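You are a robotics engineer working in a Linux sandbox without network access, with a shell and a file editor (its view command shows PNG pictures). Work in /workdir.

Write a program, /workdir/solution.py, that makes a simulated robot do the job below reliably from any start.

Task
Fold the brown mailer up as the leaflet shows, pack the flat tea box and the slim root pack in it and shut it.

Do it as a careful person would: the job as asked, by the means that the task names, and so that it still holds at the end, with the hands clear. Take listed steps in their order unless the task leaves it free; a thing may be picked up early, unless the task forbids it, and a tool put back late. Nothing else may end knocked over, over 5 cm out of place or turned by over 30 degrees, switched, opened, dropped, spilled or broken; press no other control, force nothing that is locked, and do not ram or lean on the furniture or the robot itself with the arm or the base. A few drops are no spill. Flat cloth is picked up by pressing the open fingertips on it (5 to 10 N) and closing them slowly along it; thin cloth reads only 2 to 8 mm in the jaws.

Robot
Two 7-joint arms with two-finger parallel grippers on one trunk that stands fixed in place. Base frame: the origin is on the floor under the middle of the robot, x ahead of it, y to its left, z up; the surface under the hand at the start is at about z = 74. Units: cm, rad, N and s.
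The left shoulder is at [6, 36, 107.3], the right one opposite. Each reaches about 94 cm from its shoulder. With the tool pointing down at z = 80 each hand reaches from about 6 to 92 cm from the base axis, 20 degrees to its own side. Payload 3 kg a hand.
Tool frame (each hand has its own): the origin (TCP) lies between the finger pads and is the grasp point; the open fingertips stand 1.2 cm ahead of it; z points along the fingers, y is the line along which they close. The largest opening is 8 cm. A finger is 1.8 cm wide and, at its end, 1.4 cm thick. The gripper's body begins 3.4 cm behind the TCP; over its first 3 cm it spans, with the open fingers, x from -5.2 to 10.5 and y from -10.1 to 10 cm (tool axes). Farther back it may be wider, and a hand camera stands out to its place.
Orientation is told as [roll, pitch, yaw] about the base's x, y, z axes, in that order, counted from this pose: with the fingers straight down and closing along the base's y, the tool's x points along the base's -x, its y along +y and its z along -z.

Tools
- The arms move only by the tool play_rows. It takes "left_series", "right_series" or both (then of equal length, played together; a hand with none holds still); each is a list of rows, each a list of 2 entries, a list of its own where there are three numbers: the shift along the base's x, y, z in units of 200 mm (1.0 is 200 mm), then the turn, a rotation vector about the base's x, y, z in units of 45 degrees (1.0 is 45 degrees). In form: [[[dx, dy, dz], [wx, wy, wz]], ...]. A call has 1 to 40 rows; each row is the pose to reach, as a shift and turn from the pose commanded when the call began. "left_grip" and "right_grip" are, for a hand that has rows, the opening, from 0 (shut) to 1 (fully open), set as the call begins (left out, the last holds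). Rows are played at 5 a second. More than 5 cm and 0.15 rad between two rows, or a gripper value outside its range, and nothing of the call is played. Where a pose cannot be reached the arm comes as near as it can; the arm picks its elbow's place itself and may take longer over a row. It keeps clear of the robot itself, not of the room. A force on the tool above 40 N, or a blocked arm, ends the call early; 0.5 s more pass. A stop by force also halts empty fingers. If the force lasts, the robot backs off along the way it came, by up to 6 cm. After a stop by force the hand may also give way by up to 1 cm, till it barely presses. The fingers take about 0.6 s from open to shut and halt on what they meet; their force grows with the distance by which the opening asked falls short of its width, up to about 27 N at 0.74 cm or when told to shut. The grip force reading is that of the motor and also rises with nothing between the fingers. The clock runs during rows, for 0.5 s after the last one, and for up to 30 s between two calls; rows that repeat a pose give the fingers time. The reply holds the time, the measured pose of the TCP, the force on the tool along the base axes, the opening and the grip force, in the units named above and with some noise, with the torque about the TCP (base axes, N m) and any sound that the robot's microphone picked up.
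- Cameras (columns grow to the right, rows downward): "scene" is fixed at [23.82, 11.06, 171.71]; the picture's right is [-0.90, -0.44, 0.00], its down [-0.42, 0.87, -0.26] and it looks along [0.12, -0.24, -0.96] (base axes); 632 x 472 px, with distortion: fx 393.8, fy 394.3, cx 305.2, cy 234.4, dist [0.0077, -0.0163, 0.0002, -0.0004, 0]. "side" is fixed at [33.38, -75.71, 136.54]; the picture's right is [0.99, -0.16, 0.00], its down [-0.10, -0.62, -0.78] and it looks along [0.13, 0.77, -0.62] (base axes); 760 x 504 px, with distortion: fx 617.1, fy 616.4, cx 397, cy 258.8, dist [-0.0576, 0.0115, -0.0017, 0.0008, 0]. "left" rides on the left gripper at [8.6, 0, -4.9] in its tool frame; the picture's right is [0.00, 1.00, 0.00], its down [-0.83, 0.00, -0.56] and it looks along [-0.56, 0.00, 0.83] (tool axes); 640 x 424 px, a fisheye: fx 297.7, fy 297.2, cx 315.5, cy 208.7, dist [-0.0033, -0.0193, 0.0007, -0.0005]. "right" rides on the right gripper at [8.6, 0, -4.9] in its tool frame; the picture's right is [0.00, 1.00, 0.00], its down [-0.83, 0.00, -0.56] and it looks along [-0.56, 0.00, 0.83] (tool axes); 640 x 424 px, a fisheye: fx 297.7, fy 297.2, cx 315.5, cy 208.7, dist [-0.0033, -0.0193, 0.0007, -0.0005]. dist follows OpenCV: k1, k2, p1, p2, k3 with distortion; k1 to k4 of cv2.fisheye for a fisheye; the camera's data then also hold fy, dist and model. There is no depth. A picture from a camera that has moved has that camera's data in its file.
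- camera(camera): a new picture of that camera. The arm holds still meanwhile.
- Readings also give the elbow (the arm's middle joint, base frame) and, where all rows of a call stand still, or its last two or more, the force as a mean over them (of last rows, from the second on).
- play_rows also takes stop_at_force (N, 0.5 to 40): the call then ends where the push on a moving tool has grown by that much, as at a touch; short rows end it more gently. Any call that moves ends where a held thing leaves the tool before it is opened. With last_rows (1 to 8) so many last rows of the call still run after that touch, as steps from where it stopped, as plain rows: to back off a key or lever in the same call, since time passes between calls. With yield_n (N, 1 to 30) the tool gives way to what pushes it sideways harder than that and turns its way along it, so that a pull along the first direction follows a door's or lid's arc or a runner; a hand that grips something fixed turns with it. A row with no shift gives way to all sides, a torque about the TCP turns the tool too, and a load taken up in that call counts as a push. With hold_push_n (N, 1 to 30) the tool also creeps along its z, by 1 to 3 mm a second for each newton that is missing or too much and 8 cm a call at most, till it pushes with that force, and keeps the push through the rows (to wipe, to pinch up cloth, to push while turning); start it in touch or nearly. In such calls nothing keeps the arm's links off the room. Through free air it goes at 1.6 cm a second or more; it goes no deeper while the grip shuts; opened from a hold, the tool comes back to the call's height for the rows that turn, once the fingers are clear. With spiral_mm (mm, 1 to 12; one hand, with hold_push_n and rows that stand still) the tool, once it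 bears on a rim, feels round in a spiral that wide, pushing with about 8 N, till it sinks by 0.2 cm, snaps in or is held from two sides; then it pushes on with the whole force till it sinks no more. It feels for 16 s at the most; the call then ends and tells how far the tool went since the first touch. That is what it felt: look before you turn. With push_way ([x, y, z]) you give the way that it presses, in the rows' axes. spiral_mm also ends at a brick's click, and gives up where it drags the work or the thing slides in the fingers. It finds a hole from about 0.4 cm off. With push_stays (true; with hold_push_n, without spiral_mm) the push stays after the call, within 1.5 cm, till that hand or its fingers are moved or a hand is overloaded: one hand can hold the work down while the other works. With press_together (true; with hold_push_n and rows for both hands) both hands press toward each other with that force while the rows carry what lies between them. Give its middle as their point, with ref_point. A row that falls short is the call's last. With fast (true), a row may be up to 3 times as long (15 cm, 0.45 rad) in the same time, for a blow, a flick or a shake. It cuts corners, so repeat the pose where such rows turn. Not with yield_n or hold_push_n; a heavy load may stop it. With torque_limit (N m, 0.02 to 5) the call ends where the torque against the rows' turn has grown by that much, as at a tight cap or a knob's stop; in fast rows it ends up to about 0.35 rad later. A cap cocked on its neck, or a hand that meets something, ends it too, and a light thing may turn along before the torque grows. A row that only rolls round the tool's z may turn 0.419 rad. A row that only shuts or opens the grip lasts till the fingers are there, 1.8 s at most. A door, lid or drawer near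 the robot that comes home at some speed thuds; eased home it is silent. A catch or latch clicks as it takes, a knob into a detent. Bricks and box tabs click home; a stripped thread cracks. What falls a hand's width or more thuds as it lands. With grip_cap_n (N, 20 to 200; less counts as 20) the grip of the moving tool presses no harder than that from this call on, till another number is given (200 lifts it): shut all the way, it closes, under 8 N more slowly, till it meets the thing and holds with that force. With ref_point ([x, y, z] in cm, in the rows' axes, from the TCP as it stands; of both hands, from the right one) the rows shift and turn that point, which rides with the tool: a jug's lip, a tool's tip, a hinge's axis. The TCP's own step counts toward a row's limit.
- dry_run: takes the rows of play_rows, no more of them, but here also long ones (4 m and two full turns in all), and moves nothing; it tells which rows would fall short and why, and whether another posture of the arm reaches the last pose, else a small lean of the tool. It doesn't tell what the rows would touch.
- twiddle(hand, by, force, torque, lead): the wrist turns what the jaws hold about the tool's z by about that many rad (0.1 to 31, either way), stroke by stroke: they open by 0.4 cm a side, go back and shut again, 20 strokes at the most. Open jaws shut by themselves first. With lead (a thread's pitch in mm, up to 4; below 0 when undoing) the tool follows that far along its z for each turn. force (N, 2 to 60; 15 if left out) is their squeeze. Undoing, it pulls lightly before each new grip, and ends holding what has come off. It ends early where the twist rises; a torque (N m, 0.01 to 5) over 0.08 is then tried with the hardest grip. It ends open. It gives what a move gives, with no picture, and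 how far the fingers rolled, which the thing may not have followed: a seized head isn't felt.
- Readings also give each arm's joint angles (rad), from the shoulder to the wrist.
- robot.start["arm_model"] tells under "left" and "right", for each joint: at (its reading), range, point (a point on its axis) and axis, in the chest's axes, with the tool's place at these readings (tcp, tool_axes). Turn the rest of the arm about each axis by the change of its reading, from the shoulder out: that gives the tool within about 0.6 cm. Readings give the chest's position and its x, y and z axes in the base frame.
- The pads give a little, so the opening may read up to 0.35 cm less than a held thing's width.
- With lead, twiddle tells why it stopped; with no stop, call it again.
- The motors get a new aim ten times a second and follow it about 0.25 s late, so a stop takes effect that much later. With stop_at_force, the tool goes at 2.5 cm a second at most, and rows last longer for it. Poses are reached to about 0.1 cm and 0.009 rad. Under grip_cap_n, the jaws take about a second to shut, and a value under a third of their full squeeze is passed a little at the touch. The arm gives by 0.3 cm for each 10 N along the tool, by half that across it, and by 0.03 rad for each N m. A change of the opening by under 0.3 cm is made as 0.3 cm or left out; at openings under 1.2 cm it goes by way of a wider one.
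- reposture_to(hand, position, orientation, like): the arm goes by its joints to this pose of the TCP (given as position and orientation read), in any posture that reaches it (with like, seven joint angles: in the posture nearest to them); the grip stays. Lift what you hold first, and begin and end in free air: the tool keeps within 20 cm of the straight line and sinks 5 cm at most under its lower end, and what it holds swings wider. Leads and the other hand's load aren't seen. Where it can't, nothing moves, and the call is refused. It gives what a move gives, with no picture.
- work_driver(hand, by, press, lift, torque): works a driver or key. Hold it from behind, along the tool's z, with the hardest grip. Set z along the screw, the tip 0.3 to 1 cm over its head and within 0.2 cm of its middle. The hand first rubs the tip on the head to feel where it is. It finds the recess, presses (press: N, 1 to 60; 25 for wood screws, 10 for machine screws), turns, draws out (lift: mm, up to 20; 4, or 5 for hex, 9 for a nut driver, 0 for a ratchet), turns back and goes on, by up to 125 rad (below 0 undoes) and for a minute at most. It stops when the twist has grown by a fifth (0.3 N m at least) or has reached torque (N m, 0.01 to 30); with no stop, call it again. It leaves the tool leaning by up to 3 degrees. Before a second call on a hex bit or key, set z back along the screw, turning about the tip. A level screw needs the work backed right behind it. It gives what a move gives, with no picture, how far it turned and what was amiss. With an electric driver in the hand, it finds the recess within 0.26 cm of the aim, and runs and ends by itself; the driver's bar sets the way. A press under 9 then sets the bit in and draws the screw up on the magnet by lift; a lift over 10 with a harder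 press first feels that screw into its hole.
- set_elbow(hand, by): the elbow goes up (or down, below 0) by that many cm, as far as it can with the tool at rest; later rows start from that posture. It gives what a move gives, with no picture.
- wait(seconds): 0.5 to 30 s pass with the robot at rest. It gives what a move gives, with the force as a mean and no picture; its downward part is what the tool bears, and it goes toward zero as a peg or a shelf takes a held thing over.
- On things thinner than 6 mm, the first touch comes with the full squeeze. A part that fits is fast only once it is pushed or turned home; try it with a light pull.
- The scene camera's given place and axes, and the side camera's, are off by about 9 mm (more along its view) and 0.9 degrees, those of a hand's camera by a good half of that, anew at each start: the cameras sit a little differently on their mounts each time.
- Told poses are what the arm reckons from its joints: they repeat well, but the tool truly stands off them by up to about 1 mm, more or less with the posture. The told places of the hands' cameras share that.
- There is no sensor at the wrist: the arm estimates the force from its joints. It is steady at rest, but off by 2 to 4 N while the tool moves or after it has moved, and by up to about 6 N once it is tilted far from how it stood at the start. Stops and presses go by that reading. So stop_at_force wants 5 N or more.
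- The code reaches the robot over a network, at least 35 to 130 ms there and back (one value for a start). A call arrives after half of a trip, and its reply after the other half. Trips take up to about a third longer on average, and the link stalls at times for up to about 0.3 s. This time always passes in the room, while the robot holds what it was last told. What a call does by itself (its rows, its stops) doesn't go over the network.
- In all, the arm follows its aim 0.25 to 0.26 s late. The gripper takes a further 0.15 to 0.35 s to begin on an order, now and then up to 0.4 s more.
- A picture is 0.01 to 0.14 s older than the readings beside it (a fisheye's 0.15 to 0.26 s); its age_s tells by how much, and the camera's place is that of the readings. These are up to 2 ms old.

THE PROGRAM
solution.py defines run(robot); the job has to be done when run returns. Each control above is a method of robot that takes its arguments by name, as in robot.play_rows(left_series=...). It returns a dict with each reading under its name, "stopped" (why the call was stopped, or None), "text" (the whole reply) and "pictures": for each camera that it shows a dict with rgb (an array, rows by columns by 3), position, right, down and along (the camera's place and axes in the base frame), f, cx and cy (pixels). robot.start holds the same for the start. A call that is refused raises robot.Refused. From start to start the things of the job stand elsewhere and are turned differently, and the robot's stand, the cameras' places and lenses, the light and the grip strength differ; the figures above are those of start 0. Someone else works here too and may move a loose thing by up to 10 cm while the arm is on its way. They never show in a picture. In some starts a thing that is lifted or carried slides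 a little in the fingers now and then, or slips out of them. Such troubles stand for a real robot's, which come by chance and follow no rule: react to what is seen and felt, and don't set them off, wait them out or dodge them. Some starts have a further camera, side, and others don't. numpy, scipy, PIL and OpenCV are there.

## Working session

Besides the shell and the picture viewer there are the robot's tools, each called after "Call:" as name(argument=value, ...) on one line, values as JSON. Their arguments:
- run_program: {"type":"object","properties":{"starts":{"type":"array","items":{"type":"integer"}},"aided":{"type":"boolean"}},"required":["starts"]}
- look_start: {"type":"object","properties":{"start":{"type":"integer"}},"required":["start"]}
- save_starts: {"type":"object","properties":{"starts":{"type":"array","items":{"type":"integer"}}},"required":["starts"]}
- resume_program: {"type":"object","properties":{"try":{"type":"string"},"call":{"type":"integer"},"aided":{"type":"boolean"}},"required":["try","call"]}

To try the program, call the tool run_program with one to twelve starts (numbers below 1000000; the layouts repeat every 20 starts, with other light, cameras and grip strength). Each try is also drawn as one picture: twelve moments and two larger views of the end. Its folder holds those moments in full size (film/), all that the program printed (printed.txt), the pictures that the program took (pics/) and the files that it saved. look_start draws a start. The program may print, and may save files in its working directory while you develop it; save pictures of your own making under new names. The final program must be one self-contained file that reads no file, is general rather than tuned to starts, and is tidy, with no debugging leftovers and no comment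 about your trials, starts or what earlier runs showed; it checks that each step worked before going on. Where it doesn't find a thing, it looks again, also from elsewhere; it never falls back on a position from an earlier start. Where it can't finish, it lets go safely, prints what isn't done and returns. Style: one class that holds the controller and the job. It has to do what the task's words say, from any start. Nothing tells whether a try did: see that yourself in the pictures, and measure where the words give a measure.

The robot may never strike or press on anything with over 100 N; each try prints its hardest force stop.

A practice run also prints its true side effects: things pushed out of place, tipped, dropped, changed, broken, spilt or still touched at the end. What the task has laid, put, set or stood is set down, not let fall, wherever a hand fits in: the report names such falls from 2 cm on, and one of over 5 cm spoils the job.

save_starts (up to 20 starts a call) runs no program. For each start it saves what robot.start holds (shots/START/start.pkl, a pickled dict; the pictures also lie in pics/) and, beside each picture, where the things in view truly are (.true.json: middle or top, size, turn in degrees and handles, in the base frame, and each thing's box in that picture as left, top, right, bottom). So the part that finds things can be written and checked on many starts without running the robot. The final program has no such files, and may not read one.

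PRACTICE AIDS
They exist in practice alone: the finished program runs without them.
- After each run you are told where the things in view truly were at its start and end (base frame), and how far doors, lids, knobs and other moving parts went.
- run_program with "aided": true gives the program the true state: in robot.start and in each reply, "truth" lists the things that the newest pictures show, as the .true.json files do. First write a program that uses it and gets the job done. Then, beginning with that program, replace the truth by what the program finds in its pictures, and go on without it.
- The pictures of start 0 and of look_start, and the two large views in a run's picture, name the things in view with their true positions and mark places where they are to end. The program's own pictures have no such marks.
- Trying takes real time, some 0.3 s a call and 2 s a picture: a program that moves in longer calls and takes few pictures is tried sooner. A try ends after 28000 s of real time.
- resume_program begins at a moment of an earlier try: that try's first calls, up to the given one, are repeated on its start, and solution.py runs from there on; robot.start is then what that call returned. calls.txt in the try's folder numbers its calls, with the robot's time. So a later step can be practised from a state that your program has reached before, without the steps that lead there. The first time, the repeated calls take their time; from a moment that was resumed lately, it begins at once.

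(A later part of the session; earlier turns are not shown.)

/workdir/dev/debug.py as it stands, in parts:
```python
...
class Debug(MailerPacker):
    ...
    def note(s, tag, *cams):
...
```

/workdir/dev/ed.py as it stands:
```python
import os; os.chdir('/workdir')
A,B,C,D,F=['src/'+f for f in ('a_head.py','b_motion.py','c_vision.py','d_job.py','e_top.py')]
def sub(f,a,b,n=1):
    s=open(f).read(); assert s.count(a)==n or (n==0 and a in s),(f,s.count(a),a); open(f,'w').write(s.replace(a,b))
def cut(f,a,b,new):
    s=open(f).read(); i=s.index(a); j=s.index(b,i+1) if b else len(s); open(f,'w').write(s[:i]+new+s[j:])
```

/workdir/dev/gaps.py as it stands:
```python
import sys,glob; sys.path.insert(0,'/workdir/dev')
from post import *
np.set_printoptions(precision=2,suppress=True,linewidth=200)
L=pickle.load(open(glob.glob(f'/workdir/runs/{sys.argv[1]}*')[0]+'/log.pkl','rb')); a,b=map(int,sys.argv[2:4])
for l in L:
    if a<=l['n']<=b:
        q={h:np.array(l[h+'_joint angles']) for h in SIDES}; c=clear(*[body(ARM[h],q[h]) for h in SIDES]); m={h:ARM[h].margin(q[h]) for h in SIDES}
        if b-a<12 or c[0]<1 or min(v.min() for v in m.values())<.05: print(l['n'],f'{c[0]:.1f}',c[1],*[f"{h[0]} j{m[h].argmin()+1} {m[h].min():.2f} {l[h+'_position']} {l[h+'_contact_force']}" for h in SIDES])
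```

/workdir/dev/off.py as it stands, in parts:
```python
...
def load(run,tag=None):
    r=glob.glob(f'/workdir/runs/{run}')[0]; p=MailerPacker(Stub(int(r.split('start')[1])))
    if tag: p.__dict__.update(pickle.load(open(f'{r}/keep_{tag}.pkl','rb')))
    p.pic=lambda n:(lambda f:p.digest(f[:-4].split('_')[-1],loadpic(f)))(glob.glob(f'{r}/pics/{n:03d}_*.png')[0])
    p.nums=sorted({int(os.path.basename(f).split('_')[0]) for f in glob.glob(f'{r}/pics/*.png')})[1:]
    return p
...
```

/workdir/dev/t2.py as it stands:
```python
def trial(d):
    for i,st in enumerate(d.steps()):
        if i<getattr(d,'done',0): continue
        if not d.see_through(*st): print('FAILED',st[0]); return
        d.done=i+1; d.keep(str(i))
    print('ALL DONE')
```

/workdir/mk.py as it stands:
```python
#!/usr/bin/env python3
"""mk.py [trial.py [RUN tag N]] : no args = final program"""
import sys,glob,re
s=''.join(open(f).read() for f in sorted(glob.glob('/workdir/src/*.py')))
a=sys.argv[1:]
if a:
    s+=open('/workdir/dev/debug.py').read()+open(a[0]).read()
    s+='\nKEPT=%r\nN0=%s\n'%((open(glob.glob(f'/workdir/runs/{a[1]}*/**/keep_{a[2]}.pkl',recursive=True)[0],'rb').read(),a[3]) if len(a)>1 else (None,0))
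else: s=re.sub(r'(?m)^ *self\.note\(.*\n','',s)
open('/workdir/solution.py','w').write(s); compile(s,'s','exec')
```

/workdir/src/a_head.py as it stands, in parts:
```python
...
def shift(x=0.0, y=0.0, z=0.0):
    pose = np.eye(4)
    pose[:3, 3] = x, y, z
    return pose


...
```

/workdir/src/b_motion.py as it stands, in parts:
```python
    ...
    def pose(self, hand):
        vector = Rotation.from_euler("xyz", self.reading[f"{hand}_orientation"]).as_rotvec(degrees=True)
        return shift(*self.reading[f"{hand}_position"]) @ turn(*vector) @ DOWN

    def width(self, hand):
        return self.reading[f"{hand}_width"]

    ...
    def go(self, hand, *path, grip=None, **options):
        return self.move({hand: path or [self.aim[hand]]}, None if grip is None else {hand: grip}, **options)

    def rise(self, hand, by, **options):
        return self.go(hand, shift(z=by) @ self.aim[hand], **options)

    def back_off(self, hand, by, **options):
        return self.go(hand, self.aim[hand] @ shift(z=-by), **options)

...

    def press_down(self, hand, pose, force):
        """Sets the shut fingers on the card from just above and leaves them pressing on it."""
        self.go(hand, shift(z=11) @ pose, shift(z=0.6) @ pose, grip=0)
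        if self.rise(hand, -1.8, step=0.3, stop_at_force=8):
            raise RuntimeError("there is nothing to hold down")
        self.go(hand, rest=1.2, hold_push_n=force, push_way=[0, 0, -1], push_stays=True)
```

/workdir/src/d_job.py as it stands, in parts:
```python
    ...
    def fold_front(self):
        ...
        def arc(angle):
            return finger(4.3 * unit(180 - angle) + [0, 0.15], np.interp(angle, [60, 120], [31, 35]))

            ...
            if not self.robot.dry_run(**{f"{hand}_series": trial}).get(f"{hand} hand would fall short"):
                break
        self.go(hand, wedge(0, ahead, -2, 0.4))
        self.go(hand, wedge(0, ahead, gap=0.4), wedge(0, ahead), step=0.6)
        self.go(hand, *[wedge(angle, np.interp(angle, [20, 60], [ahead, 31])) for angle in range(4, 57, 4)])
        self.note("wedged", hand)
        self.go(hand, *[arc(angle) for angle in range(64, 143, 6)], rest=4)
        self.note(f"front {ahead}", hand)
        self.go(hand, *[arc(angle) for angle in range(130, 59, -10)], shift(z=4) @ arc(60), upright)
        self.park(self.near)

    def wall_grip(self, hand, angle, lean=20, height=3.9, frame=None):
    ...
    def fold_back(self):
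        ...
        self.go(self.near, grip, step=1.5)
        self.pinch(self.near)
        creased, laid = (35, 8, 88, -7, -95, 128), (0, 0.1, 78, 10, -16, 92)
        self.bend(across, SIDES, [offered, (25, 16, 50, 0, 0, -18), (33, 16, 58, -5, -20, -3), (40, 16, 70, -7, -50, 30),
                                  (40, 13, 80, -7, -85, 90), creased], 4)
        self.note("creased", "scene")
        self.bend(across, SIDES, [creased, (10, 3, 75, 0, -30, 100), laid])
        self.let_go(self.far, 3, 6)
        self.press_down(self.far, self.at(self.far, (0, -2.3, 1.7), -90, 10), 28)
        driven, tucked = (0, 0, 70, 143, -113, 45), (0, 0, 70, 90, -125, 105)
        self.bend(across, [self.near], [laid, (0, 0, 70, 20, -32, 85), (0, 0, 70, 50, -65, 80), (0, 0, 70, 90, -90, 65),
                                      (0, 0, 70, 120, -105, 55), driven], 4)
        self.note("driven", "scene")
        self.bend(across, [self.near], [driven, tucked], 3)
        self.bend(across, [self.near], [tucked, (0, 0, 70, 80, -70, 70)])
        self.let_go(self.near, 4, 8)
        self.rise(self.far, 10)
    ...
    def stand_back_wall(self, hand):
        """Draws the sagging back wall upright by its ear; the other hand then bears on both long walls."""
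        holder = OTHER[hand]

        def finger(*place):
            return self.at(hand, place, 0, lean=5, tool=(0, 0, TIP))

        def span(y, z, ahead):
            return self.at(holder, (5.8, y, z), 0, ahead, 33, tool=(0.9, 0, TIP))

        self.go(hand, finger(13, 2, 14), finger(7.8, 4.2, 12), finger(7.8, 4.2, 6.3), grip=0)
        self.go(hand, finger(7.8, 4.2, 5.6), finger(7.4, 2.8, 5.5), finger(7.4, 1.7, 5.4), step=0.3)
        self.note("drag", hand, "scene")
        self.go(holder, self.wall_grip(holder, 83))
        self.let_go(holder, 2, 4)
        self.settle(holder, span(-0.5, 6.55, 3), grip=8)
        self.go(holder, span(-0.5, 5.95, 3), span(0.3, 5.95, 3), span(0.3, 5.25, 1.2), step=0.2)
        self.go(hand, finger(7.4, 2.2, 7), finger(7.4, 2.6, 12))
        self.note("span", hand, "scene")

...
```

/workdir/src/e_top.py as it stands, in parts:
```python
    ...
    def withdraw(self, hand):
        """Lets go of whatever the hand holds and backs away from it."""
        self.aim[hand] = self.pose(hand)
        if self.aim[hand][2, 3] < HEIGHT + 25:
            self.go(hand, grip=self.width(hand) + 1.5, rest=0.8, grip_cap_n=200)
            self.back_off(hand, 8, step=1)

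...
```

```bash
cd /workdir && for v in "-1.0, 1.2, 1.8), -90, -35" "0.0, 1.6, 1.8), -90, -34" "-1.5, 1.6, 1.8), -90, -34"; do sed -i -E "s/self.at\(self.near, \(-?[0-9.]+, [0-9.]+, 1.8\), -90, -[0-9]+/self.at(self.near, ($v/" src/d_job.py; ./mk.py dev/t2.py; echo $v; python3 dev/post.py 3 7 9 17 | grep -E "^(park|fold_front)"; done
```

```text
-1.0, 1.2, 1.8), -90, -35
park@see_through:926 r lim x1 9:0.10/2
park@see_through:926 hands x4 3:0.05/0 17:0.05/0 7:0.05/0
fold_front:564 l hull x4 3:1.30/18 7:1.30/18 9:1.30/18
fold_front:570 r hull x4 3:0.60/16 7:0.97/16 9:0.97/16
fold_front:571 r hull x4 3:0.99/16 7:1.37/16 9:1.37/16
0.0, 1.6, 1.8), -90, -34
park@see_through:926 r lim x1 9:0.10/2
park@see_through:926 hands x4 7:0.30/0 3:0.30/0 9:0.30/0
fold_front:564 l hull x4 3:1.42/18 7:1.42/18 9:1.42/18
fold_front:570 r hull x4 3:0.60/16 7:0.97/16 9:0.97/16
fold_front:571 r hull x4 3:0.99/16 7:1.37/16 9:1.37/16
-1.5, 1.6, 1.8), -90, -34
park@see_through:926 r lim x1 9:0.10/2
park@see_through:926 hands x4 7:0.30/0 17:0.30/0 3:0.30/0
fold_front:564 l hull x4 3:1.42/18 7:1.42/18 9:1.42/18
fold_front:570 r hull x4 3:0.60/16 7:0.97/16 9:0.97/16
fold_front:571 r hull x4 3:0.99/16 7:1.37/16 9:1.37/16
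```

```bash
cd /workdir && sed -i -E "s/self.at\(self.near, \(-?[0-9.]+, [0-9.]+, 1.8\), -90, -[0-9]+/self.at(self.near, (-0.5, 1.4, 1.8), -90, -34/" src/d_job.py; python3 - <<'E'
exec(open('/workdir/dev/ed.py').read())
sub(D,'''shift(z=4) @ arc(60), upright)
''','''shift(z=4) @ arc(60), upright)
        self.back_off(self.near, 10)
''')
E
./mk.py dev/t2.py; python3 dev/post.py | grep -E "^(park|fold_front)"; cat dev/t2.py
```

```text
park@see_through:927 r lim x1 9:0.10/2
fold_front:564 r hull x12 0:1.42/16 1:1.42/16 2:1.42/16
fold_front:570 l hull x12 1:0.60/18 2:0.60/18 8:0.60/18
fold_front:571 l hull x12 1:0.99/18 2:0.99/18 8:0.99/18
fold_front:564 l hull x8 3:1.42/18 6:1.42/18 7:1.42/18
fold_front:570 r hull x8 3:0.60/16 10:0.60/16 7:0.97/16
fold_front:571 r hull x8 3:0.99/16 10:0.99/16 7:1.37/16
def trial(d):
    for i,st in enumerate(d.steps()):
        if i<getattr(d,'done',0): continue
        if not d.see_through(*st): print('FAILED',st[0]); return
        d.done=i+1; d.keep(str(i))
    print('ALL DONE')
```

Call:
run_program(starts=[7,18], aided=true)

```text
start 7: the program ran to its end; ended at 311 s after 148 calls; force stops 3, the hardest at 50 N; side effects: none; picture: runs/054_start7/film.png
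truly, at the start (base frame, cm): brown mailer middle [38.2, 4.0, 74.1], turned -115.0 degrees; flat tea box middle [38.8, -24.9, 74.8], turned -175.0 degrees; brown mailer inside top [38.6, 3.9, 74.3], turned -115.0 degrees; slim root pack middle [42.1, 33.3, 74.8], turned -136.0 degrees; brown mailer right lid wing middle [48.0, -10.2, 74.1], turned to 0.0 degrees (shut 90.0, open 0.0); brown mailer tuck flap middle [58.0, -5.2, 74.1], turned to -0.0 degrees (shut 90.0, open 0.0); brown mailer left inner wall middle [45.4, 19.4, 74.1], turned to -0.0 degrees (shut 90.0, open 0.0); brown mailer lid middle [51.7, -2.2, 74.1], turned to -0.0 degrees (shut 90.0, open 0.0); brown mailer right back ear middle [40.9, -7.7, 74.1], turned to 0.0 degrees (shut 90.0, open 0.0); brown mailer left wall top middle [44.1, 16.6, 74.1], turned to -0.0 degrees (shut 90.0, open 0.0); brown mailer back wall middle [45.0, 0.9, 74.1], turned to -0.0 degrees (shut 90.0, open 0.0); brown mailer left outer wall middle [42.7, 13.7, 74.1], turned to -0.0 degrees (shut 90.0, open 0.0); muslin middle [50.9, -36.2, 75.8], its own corners [[60.2, -37.4, 74.5], [56.0, -30.7, 74.1], [42.9, -29.8, 74.1], [47.9, -46.0, 74.1]], 23% lying open; brown mailer left back ear middle [48.9, 9.5, 74.1], turned to 0.0 degrees (shut 90.0, open 0.0); leaflet middle [74.1, 3.6, 87.3], turned -96.0 degrees; brown mailer right outer wall middle [33.7, -5.7, 74.1], turned to -0.0 degrees (shut 90.0, open 0.0)
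truly, at the end (base frame, cm): brown mailer middle [40.7, -9.3, 75.6], turned -8.0 degrees; flat tea box middle [38.8, -24.8, 74.8], turned -175.0 degrees; brown mailer inside top [40.8, -9.0, 75.8], turned -8.0 degrees; slim root pack middle [42.1, 33.3, 74.8], turned -136.0 degrees; muslin middle [50.9, -36.2, 75.8], its own corners [[60.2, -37.4, 74.5], [56.0, -30.7, 74.1], [42.9, -29.8, 74.1], [47.9, -46.0, 74.1]], 23% lying open; steel platter middle [55.1, -57.1, 75.2], turned -89.0 degrees; basket middle [37.6, -57.3, 76.5], turned -89.0 degrees; folded yellow t-shirt middle [44.6, 63.4, 76.9], turned -88.0 degrees; brown mailer right front ear middle [49.3, -16.7, 76.2], turned to -0.7 degrees (shut 90.0, open 0.0); folded yellow t-shirt middle [46.3, 63.9, 74.9], turned -91.0 degrees; brown mailer front wall middle [39.9, -15.5, 76.3], turned to 68.0 degrees (shut 90.0, open 0.0); brown mailer right outer wall middle [51.3, -10.8, 75.6], turned to 0.9 degrees (shut 90.0, open 0.0); brown mailer right wall top middle [54.5, -11.2, 75.7], turned to -0.2 degrees (shut 90.0, open 0.0); brown mailer tuck flap middle [43.3, 9.5, 76.0], turned to 81.3 degrees (shut 90.0, open 0.0); brown mailer left front ear middle [30.5, -14.2, 76.2], turned to -0.8 degrees (shut 90.0, open 0.0); brown mailer right inner wall middle [57.6, -11.7, 75.7], turned to -0.4 degrees (shut 90.0, open 0.0)
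truly, parts that move: brown mailer right lid wing turns from 90 (shut) to 0 (open) degrees: 0 at the start, 0 to 0 on the way, -0 at the end; brown mailer tuck flap turns from 90 (shut) to 0 (open) degrees: -0 at the start, -0 to 142.1 on the way, 81.3 at the end; brown mailer left inner wall turns from 90 (shut) to 0 (open) degrees: -0 at the start, -0 to -0 on the way, -0 at the end; brown mailer lid turns from 90 (shut) to 0 (open) degrees: -0 at the start, -104.3 to -0 on the way, -51.1 at the end; brown mailer right back ear turns from 90 (shut) to 0 (open) degrees: 0 at the start, 0 to 0 on the way, -0 at the end; brown mailer left wall top turns from 90 (shut) to 0 (open) degrees: -0 at the start, -0.8 to -0 on the way, -0.8 at the end; brown mailer back wall turns from 90 (shut) to 0 (open) degrees: -0 at the start, -6.7 to 4.9 on the way, 1.5 at the end; brown mailer left outer wall turns from 90 (shut) to 0 (open) degrees: -0 at the start, -0 to 1.1 on the way, 0.5 at the end
28 measured 2 0.002 1 -0 1 0 e(0.05,0.00,0.1)
KEEP 0 28 47.4
39 measured 2 0.001 2 0 -0 1 e(-0.04,0.01,-0.1)
48 wedged e(0.06,0.11,-0.1) f54 Fl(-1,-2,23)
50 front 28 e(0.06,0.11,-0.1) f139 Lfe-8 Rfe-8 Fl(-1,-2,22) Fr(-0,-3,7)
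59 measured 2 0.002 80 -0 -0 1 e(-0.02,0.02,0.2) f79 Lfe-1 Rfe-1
KEEP 1 59 114.8
67 offer e(0.11,-0.28,-0.7) tilt16 f52
72 creased e(0.19,-0.97,-0.7) tilt34 f88 b-6 l-94 t126
  >> 78 168.3 ['stopped in row 3 (right hand): the force on the tool passed its limit at 40 N (the readings are from after the stop); the commanded pose is now the me']
fold the back wall and the tuck flap: an arm was held up
79 trouble e(0.28,0.04,0.3) tilt3 f79 b5 l-16 t93
90 measured 2 0.026 72 4 -3 32 e(-0.15,0.12,0.1) tilt9 b2 l-28 t72
98 offer e(-0.11,-0.10,-0.7) tilt17 f52 b0 l-36
103 creased e(-0.07,-0.50,0.3) tilt27 f80 b-5 l-104 t142
  >> 104 230.1 ['stopped in row 14 (left hand): the force on the tool passed its limit at 50 N (the readings are from after the stop); the commanded pose is now the me']
fold the back wall and the tuck flap: an arm was held up
105 trouble e(-0.02,0.01,-0.7) tilt9 b1 l-37 t106
116 measured 2 0.013 68 27 -43 74 e(-0.12,0.09,0.2) tilt15 l-44 t82
124 offer e(-0.10,-0.20,0.3) tilt17 f53 l-51
fold the back wall and the tuck flap: the card is not between the fingers
127 trouble e(-0.10,-0.20,0.3) tilt17
137 measured 2 0.013 52 36 -58 74 e(-0.09,-0.08,-0.1) tilt18 f68
  >> 139 299.2 ['stopped in row 4 (right hand): the force on the tool passed its limit at 40 N (the readings are from after the stop); the commanded pose is now the me']
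fold the back wall and the tuck flap: an arm was held up
140 trouble e(-0.09,-0.08,-0.1) tilt18
148 measured 2 0.013 52 37 -59 74 e(-0.08,-0.10,-0.1) tilt18
FAILED fold the back wall and the tuck flap

start 18: the program ran to its end; ended at 322 s after 153 calls; force stops 1, the hardest at 40 N; side effects: parcel left side is still touched; parcel left inner is still touched; picture: runs/054_start18/film.png
truly, at the start (base frame, cm): brown mailer middle [42.0, 3.2, 74.1], turned -107.0 degrees; flat tea box middle [43.3, -25.8, 74.8], turned 24.0 degrees; brown mailer inside top [42.4, 3.1, 74.3], turned -107.0 degrees; slim root pack middle [32.5, 27.4, 74.8], turned 57.0 degrees; brown mailer right lid wing middle [53.5, -9.6, 74.1], turned to 0.0 degrees (shut 90.0, open 0.0); brown mailer right back ear middle [46.2, -8.0, 74.1], turned to 0.0 degrees (shut 90.0, open 0.0); brown mailer right inner wall middle [36.9, -13.0, 74.1], turned to -0.0 degrees (shut 90.0, open 0.0); brown mailer right wall top middle [37.9, -10.0, 74.1], turned to -0.0 degrees (shut 90.0, open 0.0); brown mailer right outer wall middle [38.8, -7.0, 74.1], turned to -0.0 degrees (shut 90.0, open 0.0); muslin middle [48.7, -40.4, 75.8], its own corners [[57.9, -41.8, 74.5], [53.9, -35.1, 74.1], [40.8, -33.8, 74.1], [45.4, -50.1, 74.1]], 23% lying open; brown mailer lid middle [56.2, -1.2, 74.1], turned to -0.0 degrees (shut 90.0, open 0.0); brown mailer back wall middle [49.2, 1.0, 74.1], turned to -0.0 degrees (shut 90.0, open 0.0); brown mailer left inner wall middle [47.1, 19.4, 74.1], turned to -0.0 degrees (shut 90.0, open 0.0); brown mailer tuck flap middle [62.8, -3.3, 74.1], turned to -0.0 degrees (shut 90.0, open 0.0); brown mailer right front ear middle [32.2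, -3.6, 74.1], turned to -0.0 degrees (shut 90.0, open 0.0); brown mailer left wall top middle [46.2, 16.5, 74.1], turned to -0.0 degrees (shut 90.0, open 0.0)
truly, at the end (base frame, cm): brown mailer middle [44.1, 44.8, 92.6], turned 163.0 degrees; flat tea box middle [36.8, -29.9, 74.8], turned 64.0 degrees; brown mailer inside top [44.2, 44.4, 92.4], turned 163.0 degrees; slim root pack middle [32.5, 27.4, 74.8], turned 57.0 degrees; brown mailer left wall top middle [46.7, 39.0, 100.4], turned to 53.2 degrees (shut 90.0, open 0.0); brown mailer left outer wall middle [48.5, 41.0, 99.0], turned to 84.5 degrees (shut 90.0, open 0.0); brown mailer left inner wall middle [45.6, 40.5, 98.2], turned to 76.6 degrees (shut 90.0, open 0.0); brown mailer left front ear middle [46.9, 43.4, 100.9], turned to 87.5 degrees (shut 90.0, open 0.0); brown mailer left back ear middle [49.1, 38.2, 96.4], turned to 86.8 degrees (shut 90.0, open 0.0); brown mailer front wall middle [40.9, 46.8, 97.3], turned to 75.0 degrees (shut 90.0, open 0.0); brown mailer back wall middle [44.4, 39.0, 90.2], turned to 67.3 degrees (shut 90.0, open 0.0); brown mailer left lid wing middle [51.4, 31.6, 93.1], turned to 0.0 degrees (shut 90.0, open 0.0); brown mailer lid middle [44.9, 33.6, 87.6], turned to -73.1 degrees (shut 90.0, open 0.0); brown mailer right front ear middle [33.8, 49.0, 91.3], turned to 0.0 degrees (shut 90.0, open 0.0); brown mailer right back ear middle [37.4, 41.3, 84.2], turned to 0.0 degrees (shut 90.0, open 0.0); brown mailer tuck flap middle [45.5, 28.5, 84.9], turned to 71.0 degrees (shut 90.0, open 0.0)
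truly, parts that move: brown mailer right lid wing turns from 90 (shut) to 0 (open) degrees: 0 at the start, 0 to 0 on the way, 0 at the end; brown mailer right back ear turns from 90 (shut) to 0 (open) degrees: 0 at the start, -13.9 to 0 on the way, 0 at the end; brown mailer right inner wall turns from 90 (shut) to 0 (open) degrees: -0 at the start, -0 to 2.8 on the way, 1.2 at the end; brown mailer right wall top turns from 90 (shut) to 0 (open) degrees: -0 at the start, -0 to 5.5 on the way, 2.3 at the end; brown mailer right outer wall turns from 90 (shut) to 0 (open) degrees: -0 at the start, -0 to 2.9 on the way, 2.6 at the end; brown mailer lid turns from 90 (shut) to 0 (open) degrees: -0 at the start, -125.7 to -0 on the way, -73.1 at the end; brown mailer back wall turns from 90 (shut) to 0 (open) degrees: -0 at the start, -7.7 to 141.4 on the way, 67.3 at the end; brown mailer left inner wall turns from 90 (shut) to 0 (open) degrees: -0 at the start, -0 to 107.3 on the way, 76.6 at the end
28 measured 2 0.002 1 0 -0 1 e(0.03,-0.06,0.4)
KEEP 0 28 46.7
39 measured 2 0.002 4 0 -1 1 e(0.02,-0.03,-0.1)
48 wedged e(0.02,0.07,-1.1) f55 Fl(-4,-0,22)
50 front 28 e(0.02,0.07,-1.1) f139 Lfe-8 Rfe-8 Fl(-3,-0,22) Fr(2,-4,9)
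59 measured 2 0.002 79 1 -1 1 e(0.02,-0.00,-0.4) f79 Lfe-1 Rfe-1
KEEP 1 59 114.7
67 offer e(0.00,-0.31,0.1) tilt16 f51
72 creased e(0.00,-1.02,0.1) tilt34 f88 b-7 l-94 t127
81 driven e(0.04,0.10,0.1) f79 b141 l-113 t48 Lbe-14 Rbe-14 Fl(-1,7,7) Fr(-1,-6,29)
93 measured 2 0.001 80 74 -71 72 e(-0.05,-0.01,-0.1) b76 l-73 t71 Lbe-1 Rbe-1
KEEP 2 93 206.1
99 measured 2 0.003 89 72 -72 72 e(-0.00,-0.03,-0.2) f88 b73
102 ear e(-0.10,-0.13,-0.2) Lfe154
104 rest e(-0.10,-0.03,-0.2) Lfe87
107 ear e(-0.00,-0.03,-0.2) Lbe142
109 rest e(-0.10,-0.03,-0.2) b69 Lbe80
112 tipped e(0.20,-0.13,-0.2) tilt14 f78 Ro3 Rp3 Ri3
116 hem e(-0.20,0.17,-1.2) tilt2 f85 Lo15 Lp14 Li25 Ro1 Rp1 Ri1
118 up e(-0.10,0.27,-1.2) tilt2 Lfe89 Lbe89 Lo89 Lp-3 Li1 Fr(4,2,8)
123 rest e(-0.10,-0.13,-0.2) tilt1 f88 Lfe87 Lbe80 Lo48 Lp1 Li8
127 drag e(0.00,-0.13,-0.2) b93 l-71 Lbe91
135 span e(0.20,0.07,1.8) f79 b91 l-93 Lbe86 Fr(1,-2,9)
138 over e(0.50,-0.22,3.8) Lfe90 Lbe90 Lo90 Lp68 Li19 Fr(3,-1,8)
140 down e(0.50,-0.22,3.8) Lp79 Li65 Fr(2,-1,8)
144 closed False e(0.10,-0.33,1.8) b87 Lp70 Li107 Fr(-2,-0,9)
  >> 145 310.9 ['stopped in row 7 (right hand): the force on the tool passed its limit at 40 N (the readings are from after the stop); the commanded pose is now the me']
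lock the left wall: an arm was held up
146 trouble e(0.11,-0.43,0.8) b84
lock the left wall: it found no way there; nothing moved
152 trouble e(-45.27,4.10,-106.2) tilt63 f75 b67 l-73 Lfe88 Lbe87 Lo84 Lp53 Li77 Ro3
FAILED lock the left wall
```

```bash
cd /workdir && cat > dev/lg.py <<'E'
"""lg.py RUN a b [tag]: readings in the box frame"""
import sys,glob,pickle,numpy as np
np.set_printoptions(precision=1,suppress=True,linewidth=200)
r=glob.glob(f'/workdir/runs/{sys.argv[1]}*')[0]
for o in pickle.load(open(r+'/log.pkl','rb')):
    if int(sys.argv[2])<=o['n']<=int(sys.argv[3]):
        print(o['n'],o['t'],*[f"{h[0]} {np.array(o[h+'_position'])} F{np.array(o[h+'_contact_force']).round()} T{np.array(o[h+'_ft_torque'])} w{o[h+'_width']}" for h in ('left','right')])
E
python3 dev/lg.py 054_start18 124 148; python3 dev/gaps.py 054_start18 134 146; python3 dev/lg.py 054_start7 73 80
```

```text
124 279.5 l [43.5  7.5 81.6] F[-0. -1.  2.] T[0.1 0.2 0. ] w0.0 r [34.4 -4.8 78.1] F[-1. -0. -1.] T[ 0.3 -0.2 -0.2] w0.3
125 282.5 l [41.1  7.1 80.7] F[2. 2. 3.] T[0.2 0.2 0.1] w0.0 r [34.4 -4.8 78. ] F[-2. -2. -1.] T[-0.2 -0.1 -0.1] w0.3
128 283.8 l [41.1  7.  80.7] F[2. 0. 3.] T[0.2 0.2 0.1] w0.0 r [34.1 -4.9 78. ] F[-1.  2. -0.] T[-0.2 -0.2  0.1] w0.3
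129 285.9 l [41.1  7.  80.7] F[ 1. -1.  3.] T[0.2 0.2 0.1] w0.0 r [34.1 -4.9 78. ] F[-1.  1.  0.] T[-0.  -0.1  0. ] w2.0
130 286.9 l [41.1  7.  80.7] F[2. 0. 4.] T[0.2 0.3 0.1] w0.0 r [33.7 -6.2 81.7] F[-0.  2. -0.] T[-0.  -0.2 -0. ] w2.0
131 288.5 l [41.1  7.  80.7] F[ 1. -0.  3.] T[0.1 0.2 0.1] w0.0 r [38.7 -6.2 82. ] F[-2.  1. -1.] T[ 0.1 -0.3 -0. ] w7.95
132 291.3 l [41.1  7.  80.7] F[ 1. -1.  4.] T[0.1 0.2 0.1] w0.0 r [39.5 -6.1 81.2] F[-3. -2. 10.] T[ 0.1 -0.8 -0.2] w7.95
133 292.6 l [42.   7.1 87.2] F[1. 0. 2.] T[ 0.   0.2 -0. ] w0.0 r [39.6 -6.1 81.1] F[-2. -1.  9.] T[ 0.1 -0.8 -0.2] w7.97
136 297.4 l [39.5 22.5 79.3] F[1. 1. 3.] T[0.1 0.1 0.1] w4.0 r [39.6 -6.1 81.1] F[-1. -0.  8.] T[ 0.3 -0.7 -0.1] w7.97
137 301.7 l [39.5  7.  80.1] F[0. 3. 4.] T[0.1 0.2 0.2] w4.0 r [39.6 -6.2 81.2] F[-1. -3.  8.] T[ 0.3 -0.6 -0.2] w7.97
139 303.8 l [39.5  5.8 77.6] F[-1. -0.  1.] T[-0.   0.1  0.2] w4.03 r [39.6 -6.2 81.2] F[-1. -2.  8.] T[ 0.2 -0.6 -0.2] w7.97
141 305.4 l [39.5  6.5 77.2] F[ 1. -3.  2.] T[0.2 0.2 0.2] w2.23 r [39.6 -6.1 81.2] F[-1. -0.  8.] T[ 0.1 -0.6 -0.2] w7.97
142 306.8 l [39.5  6.8 77.2] F[ 2. -4.  1.] T[0.1 0.1 0.2] w1.52 r [39.5 -6.  81.2] F[-0.  2.  9.] T[ 0.1 -0.7 -0. ] w7.97
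143 308.7 l [39.5  7.  77.2] F[-0. -2.  1.] T[ 0.1 -0.1  0.1] w1.2 r [39.5 -6.  81.2] F[-0.  2.  9.] T[ 0.1 -0.6  0. ] w7.97
145 310.9 l [39.5  6.9 76.8] F[ 1. -0.  1.] T[0.1 0.1 0.1] w1.23 r [39.6 -6.  81.2] F[-2.  0.  3.] T[-0.  -0.3 -0.3] w7.97
147 312.8 l [39.5  6.9 76.8] F[ 0. -1.  2.] T[0.1 0.1 0. ] w2.73 r [39.6 -6.  81.2] F[-3.  1.  2.] T[-0.  -0.2 -0.4] w7.95
148 315.0 l [39.5  7.  84.7] F[ 0.  1. -0.] T[-0.1  0.2 -0. ] w2.75 r [39.5 -6.  81.2] F[-2.  0.  0.] T[ 0.  -0.3 -0.1] w7.95
139 0.9 hands l j4 0.50 [39.47, 5.77, 77.62] [-0.8, -0.3, 1.3] r j2 0.33 [39.59, -6.15, 81.16] [-0.8, -2.1, 8.4]
141 0.6 hands l j4 0.53 [39.51, 6.46, 77.2] [1.1, -2.8, 1.5] r j2 0.33 [39.57, -6.09, 81.16] [-0.9, -0.4, 8.3]
142 0.8 hands l j4 0.52 [39.46, 6.75, 77.21] [1.7, -4.4, 0.9] r j2 0.33 [39.55, -6.02, 81.15] [-0.5, 1.6, 9.3]
73 158.6 l [40.8 11.6 77.4] F[-0.  0.  0.] T[-0.3  0.  -0.2] w0.27 r [ 42.1 -13.4  77.2] F[ 2.  1. -1.] T[ 0.1  0.  -0.1] w0.27
74 160.7 l [40.8 11.6 77.4] F[1. 1. 1.] T[-0.3  0.  -0.1] w0.27 r [ 42.  -13.4  77.2] F[ 1.  1. -1.] T[0.  0.  0.1] w2.97
75 161.8 l [40.8 11.6 77.4] F[1. 1. 0.] T[-0.3  0.1 -0.1] w0.27 r [ 41.9 -14.6  83. ] F[-0.  0. -1.] T[ 0.  -0.2 -0.2] w2.97
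76 165.7 l [40.8 11.6 77.4] F[-0.  1.  1.] T[-0.2 -0.1 -0.2] w0.27 r [ 39.9 -10.1  76.2] F[ 0.  1. -1.] T[ 0.1 -0.   0. ] w0.0
77 167.2 l [40.8 11.7 77.3] F[1. 0. 1.] T[-0.1  0.2 -0.1] w0.27 r [ 39.9 -10.1  75.8] F[-0.  1.  0.] T[ 0.1  0.  -0. ] w0.0
78 168.3 l [40.8 11.8 77.3] F[ 1. -0.  1.] T[-0.1  0.2 -0.1] w0.3 r [ 39.9 -10.1  75.7] F[-0.  0.  1.] T[ 0.1 -0.1 -0.1] w0.03
80 170.6 l [40.8 11.8 77.3] F[ 1. -0.  1.] T[-0.   0.1 -0.1] w1.78 r [ 39.9 -10.2  75.7] F[-0. -0.  2.] T[ 0.1 -0.1 -0.1] w0.0
```

```bash
cd /workdir && grep -c repost runs/054*/calls.txt runs/051_start7/calls.txt; grep repost runs/054_start18/calls.txt | tr '\n' ' '; python3 - <<'E'
exec(open('/workdir/dev/ed.py').read())
cut(B,'    def press_down',None,'''    def press_down(self, hand, pose):
        """Sets the shut fingers on the card from just above and leaves them pressing on it."""
        self.go(hand, shift(z=11) @ pose, shift(z=0.6) @ pose, grip=0)
        if self.rise(hand, -1.8, step=0.3, stop_at_force=10):
            raise RuntimeError("there is nothing to hold down")
        self.rise(hand, -0.65, step=0.15)
        self.note(f"press {self.aim[hand][2, 3] - pose[2, 3]:.2f}")
''')
sub(D,'(-0.5, 1.4, 1.8), -90, -34), 22)','(-0.5, 1.4, 1.8), -90, -34))')
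sub(D,'(0, -2.3, 1.7), -90, 10), 28)','(0, -1.3, 1.8), -90, 22))')
sub(D,'''span(-0.5, 6.55, 3), grip=8)
        self.go(holder, span(-0.5, 5.95, 3), span(0.3, 5.95, 3), span(0.3, 5.25, 1.2), step=0.2)''','''span(-0.95, 7, 5), grip=8)
        self.go(holder, span(-0.95, 5.8, 5), span(0.2, 5.8, 5), span(0.2, 5.15, 1.2), step=0.2)''')
sub(F,'grip=self.width(hand) + 1.5,','grip=self.width(hand) + 0.6 if self.width(hand) > 4.2 else 8,')
E
./mk.py dev/t2.py; python3 dev/post.py | grep -E "^(park|fold_back)"; ./mk.py dev/t2.py 054_start18 2 93
```

```text
runs/054_start18/calls.txt:6
runs/054_start7/calls.txt:10
runs/051_start7/calls.txt:9
2 7.5 s reposture_to 3 12.7 s reposture_to 34 65.6 s reposture_to 35 66.9 s reposture_to 88 197.9 s reposture_to 89 204.6 s reposture_to park@see_through:928 r lim x1 9:0.10/2
fold_back:620 l lim x15 19:-0.00/2 5:0.04/2 10:0.04/2
fold_back:620 r lim x13 19:0.02/2 5:0.03/2 2:0.04/2
fold_back:625 l hull x12 0:1.32/10 1:1.32/10 2:1.32/10
fold_back:625 r hull x8 3:1.32/10 6:1.32/10 7:1.32/10
```

Call:
resume_program(try="054_start18", call=93, aided=true)

```text
start 18: the program ran to its end; ended at 377 s after 91 calls; force stops 0; side effects: none; picture: runs/055_start18/film.png
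truly, at the start (base frame, cm): brown mailer middle [42.0, 3.2, 74.1], turned -107.0 degrees; flat tea box middle [43.3, -25.8, 74.8], turned 24.0 degrees; brown mailer inside top [42.4, 3.1, 74.3], turned -107.0 degrees; slim root pack middle [32.5, 27.4, 74.8], turned 57.0 degrees; brown mailer right lid wing middle [53.5, -9.6, 74.1], turned to 0.0 degrees (shut 90.0, open 0.0); brown mailer right back ear middle [46.2, -8.0, 74.1], turned to 0.0 degrees (shut 90.0, open 0.0); brown mailer right inner wall middle [36.9, -13.0, 74.1], turned to -0.0 degrees (shut 90.0, open 0.0); brown mailer right wall top middle [37.9, -10.0, 74.1], turned to -0.0 degrees (shut 90.0, open 0.0); brown mailer right outer wall middle [38.8, -7.0, 74.1], turned to -0.0 degrees (shut 90.0, open 0.0); muslin middle [48.7, -40.4, 75.8], its own corners [[57.9, -41.8, 74.5], [53.9, -35.1, 74.1], [40.8, -33.8, 74.1], [45.4, -50.1, 74.1]], 23% lying open; brown mailer lid middle [56.2, -1.2, 74.1], turned to -0.0 degrees (shut 90.0, open 0.0); brown mailer back wall middle [49.2, 1.0, 74.1], turned to -0.0 degrees (shut 90.0, open 0.0); brown mailer left inner wall middle [47.1, 19.4, 74.1], turned to -0.0 degrees (shut 90.0, open 0.0); brown mailer tuck flap middle [62.8, -3.3, 74.1], turned to -0.0 degrees (shut 90.0, open 0.0); brown mailer right front ear middle [32.2, -3.6, 74.1], turned to -0.0 degrees (shut 90.0, open 0.0); brown mailer left wall top middle [46.2, 16.5, 74.1], turned to -0.0 degrees (shut 90.0, open 0.0)
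truly, at the end (base frame, cm): brown mailer middle [36.4, -0.2, 74.1], turned -80.0 degrees; flat tea box middle [36.9, -30.0, 74.8], turned 64.0 degrees; brown mailer inside top [36.8, -0.1, 74.3], turned -80.0 degrees; slim root pack middle [32.5, 27.4, 74.8], turned 57.0 degrees; brown mailer left lid wing middle [45.8, 10.3, 79.3], turned to 0.1 degrees (shut 90.0, open 0.0); brown mailer left inner wall middle [34.9, 8.6, 80.5], turned to 61.3 degrees (shut 90.0, open 0.0); brown mailer left wall top middle [34.5, 11.0, 78.9], turned to 40.4 degrees (shut 90.0, open 0.0); brown mailer right front ear middle [32.9, -10.4, 76.8], turned to -0.8 degrees (shut 90.0, open 0.0); brown mailer left back ear middle [38.7, 8.1, 77.3], turned to 81.3 degrees (shut 90.0, open 0.0); brown mailer right back ear middle [43.5, -8.6, 76.7], turned to -1.0 degrees (shut 90.0, open 0.0); brown mailer right wall top middle [38.8, -13.9, 74.2], turned to 1.1 degrees (shut 90.0, open 0.0); brown mailer right inner wall middle [39.3, -16.9, 74.3], turned to 1.2 degrees (shut 90.0, open 0.0); brown mailer right lid wing middle [48.7, -7.0, 79.3], turned to -0.0 degrees (shut 90.0, open 0.0); brown mailer right outer wall middle [38.2, -10.7, 74.2], turned to 0.4 degrees (shut 90.0, open 0.0); brown mailer left outer wall middle [34.8, 9.3, 76.4], turned to 51.2 degrees (shut 90.0, open 0.0); brown mailer lid middle [47.3, 1.7, 79.3], turned to -74.6 degrees (shut 90.0, open 0.0)
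truly, parts that move: brown mailer right lid wing turns from 90 (shut) to 0 (open) degrees: 0 at the start, 0 to 0 on the way, -0 at the end; brown mailer right back ear turns from 90 (shut) to 0 (open) degrees: 0 at the start, -13.9 to 0 on the way, -1 at the end; brown mailer right inner wall turns from 90 (shut) to 0 (open) degrees: -0 at the start, -0 to 3.1 on the way, 1.2 at the end; brown mailer right wall top turns from 90 (shut) to 0 (open) degrees: -0 at the start, -0 to 3.7 on the way, 1.1 at the end; brown mailer right outer wall turns from 90 (shut) to 0 (open) degrees: -0 at the start, -0 to 2.9 on the way, 0.4 at the end; brown mailer lid turns from 90 (shut) to 0 (open) degrees: -0 at the start, -125.7 to -0 on the way, -74.6 at the end; brown mailer back wall turns from 90 (shut) to 0 (open) degrees: -0 at the start, -7.7 to 141.4 on the way, 71 at the end; brown mailer left inner wall turns from 90 (shut) to 0 (open) degrees: -0 at the start, -0 to 107.7 on the way, 61.3 at the end
100 measured 2 0.002 89 68 -72 71 e(-0.00,-0.10,-0.0) f88 b69
103 ear e(-0.00,-0.10,-0.0) Lfe152
105 rest e(-0.00,-0.10,-0.0) Lfe86
108 ear e(-0.00,0.00,-0.0) b73 Lbe141
110 rest e(-0.00,0.00,-0.0) b69 Lbe81
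113 tipped e(0.20,-0.09,-0.0) tilt14 f79 Ro3 Rp4 Ri3
117 hem e(-0.11,0.20,-1.0) tilt1 f86 Lo16 Lp13 Li24 Ro1 Rp1 Ri1
119 up e(-0.01,0.30,-1.0) tilt1 Lfe89 Lbe89 Lo90 Lp-3 Li1 Fr(3,2,10)
124 rest e(-0.00,-0.10,-0.0) f88 Lfe86 Lbe81 Lo48 Lp1 Li8
128 drag e(-0.00,-0.10,-0.0) b93 Lbe92
136 span e(0.10,-0.09,-0.0) f92 l-92 Lbe88 Fr(1,-2,16)
139 over e(0.10,-0.09,-0.0) Lfe90 Lbe90 Lo90 Lp67 Li20 Fr(1,-1,16)
141 down e(0.10,-0.09,-0.0) b92 Lp71 Li70 Fr(1,-0,16)
145 closed False e(-0.00,-0.20,-0.0) Li107 Fr(-0,-1,16)
147 home False e(-0.00,-0.20,-0.0) Fl(-2,-2,17) Fr(-0,-0,16)
lock the left wall: the tab did not click home
155 trouble e(0.40,-0.19,-0.0) f79 b76 l-77 Lfe86 Lbe81 Lo50 Lp40 Li61
162 measured 2 0.005 76 75 -76 71 92 89 51 89 90 e(0.10,-0.03,-0.0)
168 measured 2 0.003 90 73 -75 70 e(0.11,-0.09,0.2) f88 b73
172 drag e(-0.18,-0.80,3.2) f90 l-75 Lbe102 Lo55 Lp46 Li74 Fl(-2,11,16) Fr(4,-8,2)
  >> 176 365.2 ['right hand out of reach, approached as far as the arm can: row 2 (row 2: joint 3, 6 at its end (1 is at the shoulder); short by 1.0 cm and 0.052 rad)']
  >> 177 366.5 ['right hand out of reach, approached as far as the arm can: row 3 (row 3: joint 3, 6 at its end (1 is at the shoulder); short by 0.4 cm and 0.017 rad)']
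lock the left wall: an arm was held up
178 trouble e(-0.17,-1.00,3.2) f86 Lfe89 Lbe104 Fl(-2,4,16)
  >> 183 377.0 ['right hand out of reach, approached as far as the arm can: row 3 (row 3: joint 3, 6 at its end (1 is at the shoulder); short by 2.5 cm and 0.035 rad)']
lock the left wall: an arm was held up
184 trouble e(-0.03,-2.90,11.2) f79 b71 Lfe86 Lbe81 Lo51 Lp40 Li61
FAILED lock the left wall
```

```bash
cd /workdir && cut -c1-170 runs/043*/printed.txt | tail -22; echo; cut -c1-170 runs/044*/printed.txt | tail -16; echo; cut -c1-170 runs/052*/printed.txt | tail -14;  echo; cut -c1-170 runs/034*/printed.txt | tail -14
```

```text
start 248.2 [36.2, 1.1, 9.0, 88.6, 85.9] [ 1. -1.  3.] [ 0.  -0.1  0.1]
over 252.7 [90.4, 67.5, 19.8, 88.4, 86.1] [1. 0. 5.] [ 0.  -0.1  0.1]
   GAP 0.0
down 255.0 [90.2, 98.8, 37.6, 88.5, 86.0] [ 2. -0.  3.] [ 0.  -0.1  0.1]
   GAP -0.2
g2 256.3 [88.9, 97.2, 63.5, 88.5, 86.0] [ 2. -0.  6.] [ 0.  -0.1  0.1]
   GAP -0.2
1.5 257.6 [88.9, 97.2, 63.5, 88.5, 86.0] [ 2. -2. 17.] [ 0.  -0.1  0.1]
   GAP -0.2
1.3 259.7 [89.7, 87.6, 75.8, 88.3, 86.2] [ 3. -2. 20.] [ 0.  -0.1  0.1]
   GAP -0.2
1.1 261.0 [89.9, 85.7, 78.4, 88.3, 86.2] [ 4. -2. 25.] [ 0.  -0.1  0.1]
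   GAP 0.0
1.7 262.7 [89.0, 85.7, 79.6, 88.2, 86.4] [ 1. -4. 25.] [ 0.  -0.1  0.1]
1.92
   GAP 0.2
   >> 264.6 ['heard: click', 'stopped in row 4 (right hand): the held thing left the tool; the commanded pose is now the measured one']
1.3 264.6 [89.5, 86.5, 92.8, 88.2, 87.2] [-0.  1.  0.] [-0.1 -0.   0.1]
1.3
0.9 266.3 [89.5, 89.3, 91.2, 88.2, 87.3] [-2. -2.  9.] [0.  0.  0.2]
0.94
done 270.1 [89.5, 88.7, 90.6, 88.2, 87.4] [ 1. -0.  1.] [0.  0.  0.1]

   >> 345.9 ['left hand out of reach, approached as far as the arm can: row 1 (row 1: the arm would meet the other arm; shor']
g2 345.9 [89, 98, 62, 89, 89] [-3.  1.  1.] [0.1 0.  0.2]
   >> 347.7 ['stopped in row 4 (left hand): the held thing left the tool; the commanded pose is now the measured one']
1.6 347.7 [89, 76, 95, 89, 89] [-1.  0. -0.] [0.1 0.  0.1]
1.56
   >> 348.8 ['stopped in row 3 (left hand): the held thing left the tool; the commanded pose is now the measured one']
1.15 348.8 [90, 77, 103, 89, 89] [ 2. -0.  1.] [0.1 0.  0.2]
0.96
   >> 350.3 ['left hand out of reach, approached as far as the arm can: row 1 (row 1: the arm would meet the other arm; shor']
1.5 350.3 [90, 79, 100, 89, 89] [0. 0. 0.] [0.1 0.  0.2]
1.3 351.5 [90, 80, 99, 89, 89] [ 0. -0.  1.] [0.1 0.  0.2]
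1.1 352.6 [90, 80, 99, 89, 89] [ 1. -1.  0.] [0.1 0.  0.2]
   >> 354.6 ['heard: click']
   >> 355.4 ['left hand out of reach, approached as far as the arm can: row 1 (row 1: the arm would meet the other arm; shor']
   short left 7.04
done 355.4 [90, 80, 99, 89, 89] [-0.  0. -1.] [0.1 0.  0.2]

146 0.95 False 76.76 1.05 e(0.06,0.04,0.3) b79 Lfe89 Lbe89 Lo90 Lp70 Li108 Fl(-3,-4,17)
149 0.8 False 76.76 1.05 e(0.06,0.04,0.3) Fl(-4,-3,22)
152 0.65 False 76.76 1.05 e(0.06,0.04,0.3) Fl(-5,-3,25)
155 0.5 False 76.76 1.08 e(0.06,0.04,0.3) f85 Fl(-6,-4,31)
159 free e(0.06,0.04,0.3)

z1.7 [0.  0.  0.2] y-90 t0 BW=71 FW=89 LBE=-9 RBE=90 RFE=90 RIW=111 RLW=-2 ROW=90 RWT=69 F[-4. -2. 11.]
z1.5 [0.  0.  0.2] y-90 t0 BW=71 FW=89 LBE=-9 RBE=89 RFE=89 RIW=110 RLW=-2 ROW=90 RWT=70 F[-4. -4. 16.]
z1.3 [0.  0.  0.2] y-90 t0 BW=71 FW=89 LBE=-9 RBE=89 RFE=89 RIW=105 RLW=-2 ROW=90 RWT=75 F[-3. -5. 20.]
   >> 214.8 ['heard: click']
z1.1 [0.  0.  0.2] y-90 t0 BW=71 FW=89 LBE=-9 RBE=89 RFE=89 RIW=99 RLW=-2 ROW=90 RWT=82 F[-3. -5. 22.]
z0.9 [0.  0.  0.2] y-90 t0 BW=71 FW=89 LBE=-9 RBE=89 RFE=89 RIW=98 RLW=-2 ROW=90 RWT=83 F[-4. -5. 24.]
z0.7 [0.  0.  0.2] y-90 t0 BW=71 FW=89 LBE=-9 RBE=89 RFE=89 RIW=97 RLW=-2 ROW=90 RWT=84 F[-3. -6. 28.]
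open [-0.1 -0.   0.2] y-90 t0 BW=71 FW=90 LBE=-9 RBE=89 RFE=89 RIW=96 RLW=-2 ROW=90 RWT=83 
up [-0.1 -0.   0.2] y-90 t0 BW=71 FW=90 LBE=-9 RBE=89 RFE=89 RIW=96 RLW=-2 ROW=90 RWT=83 
```

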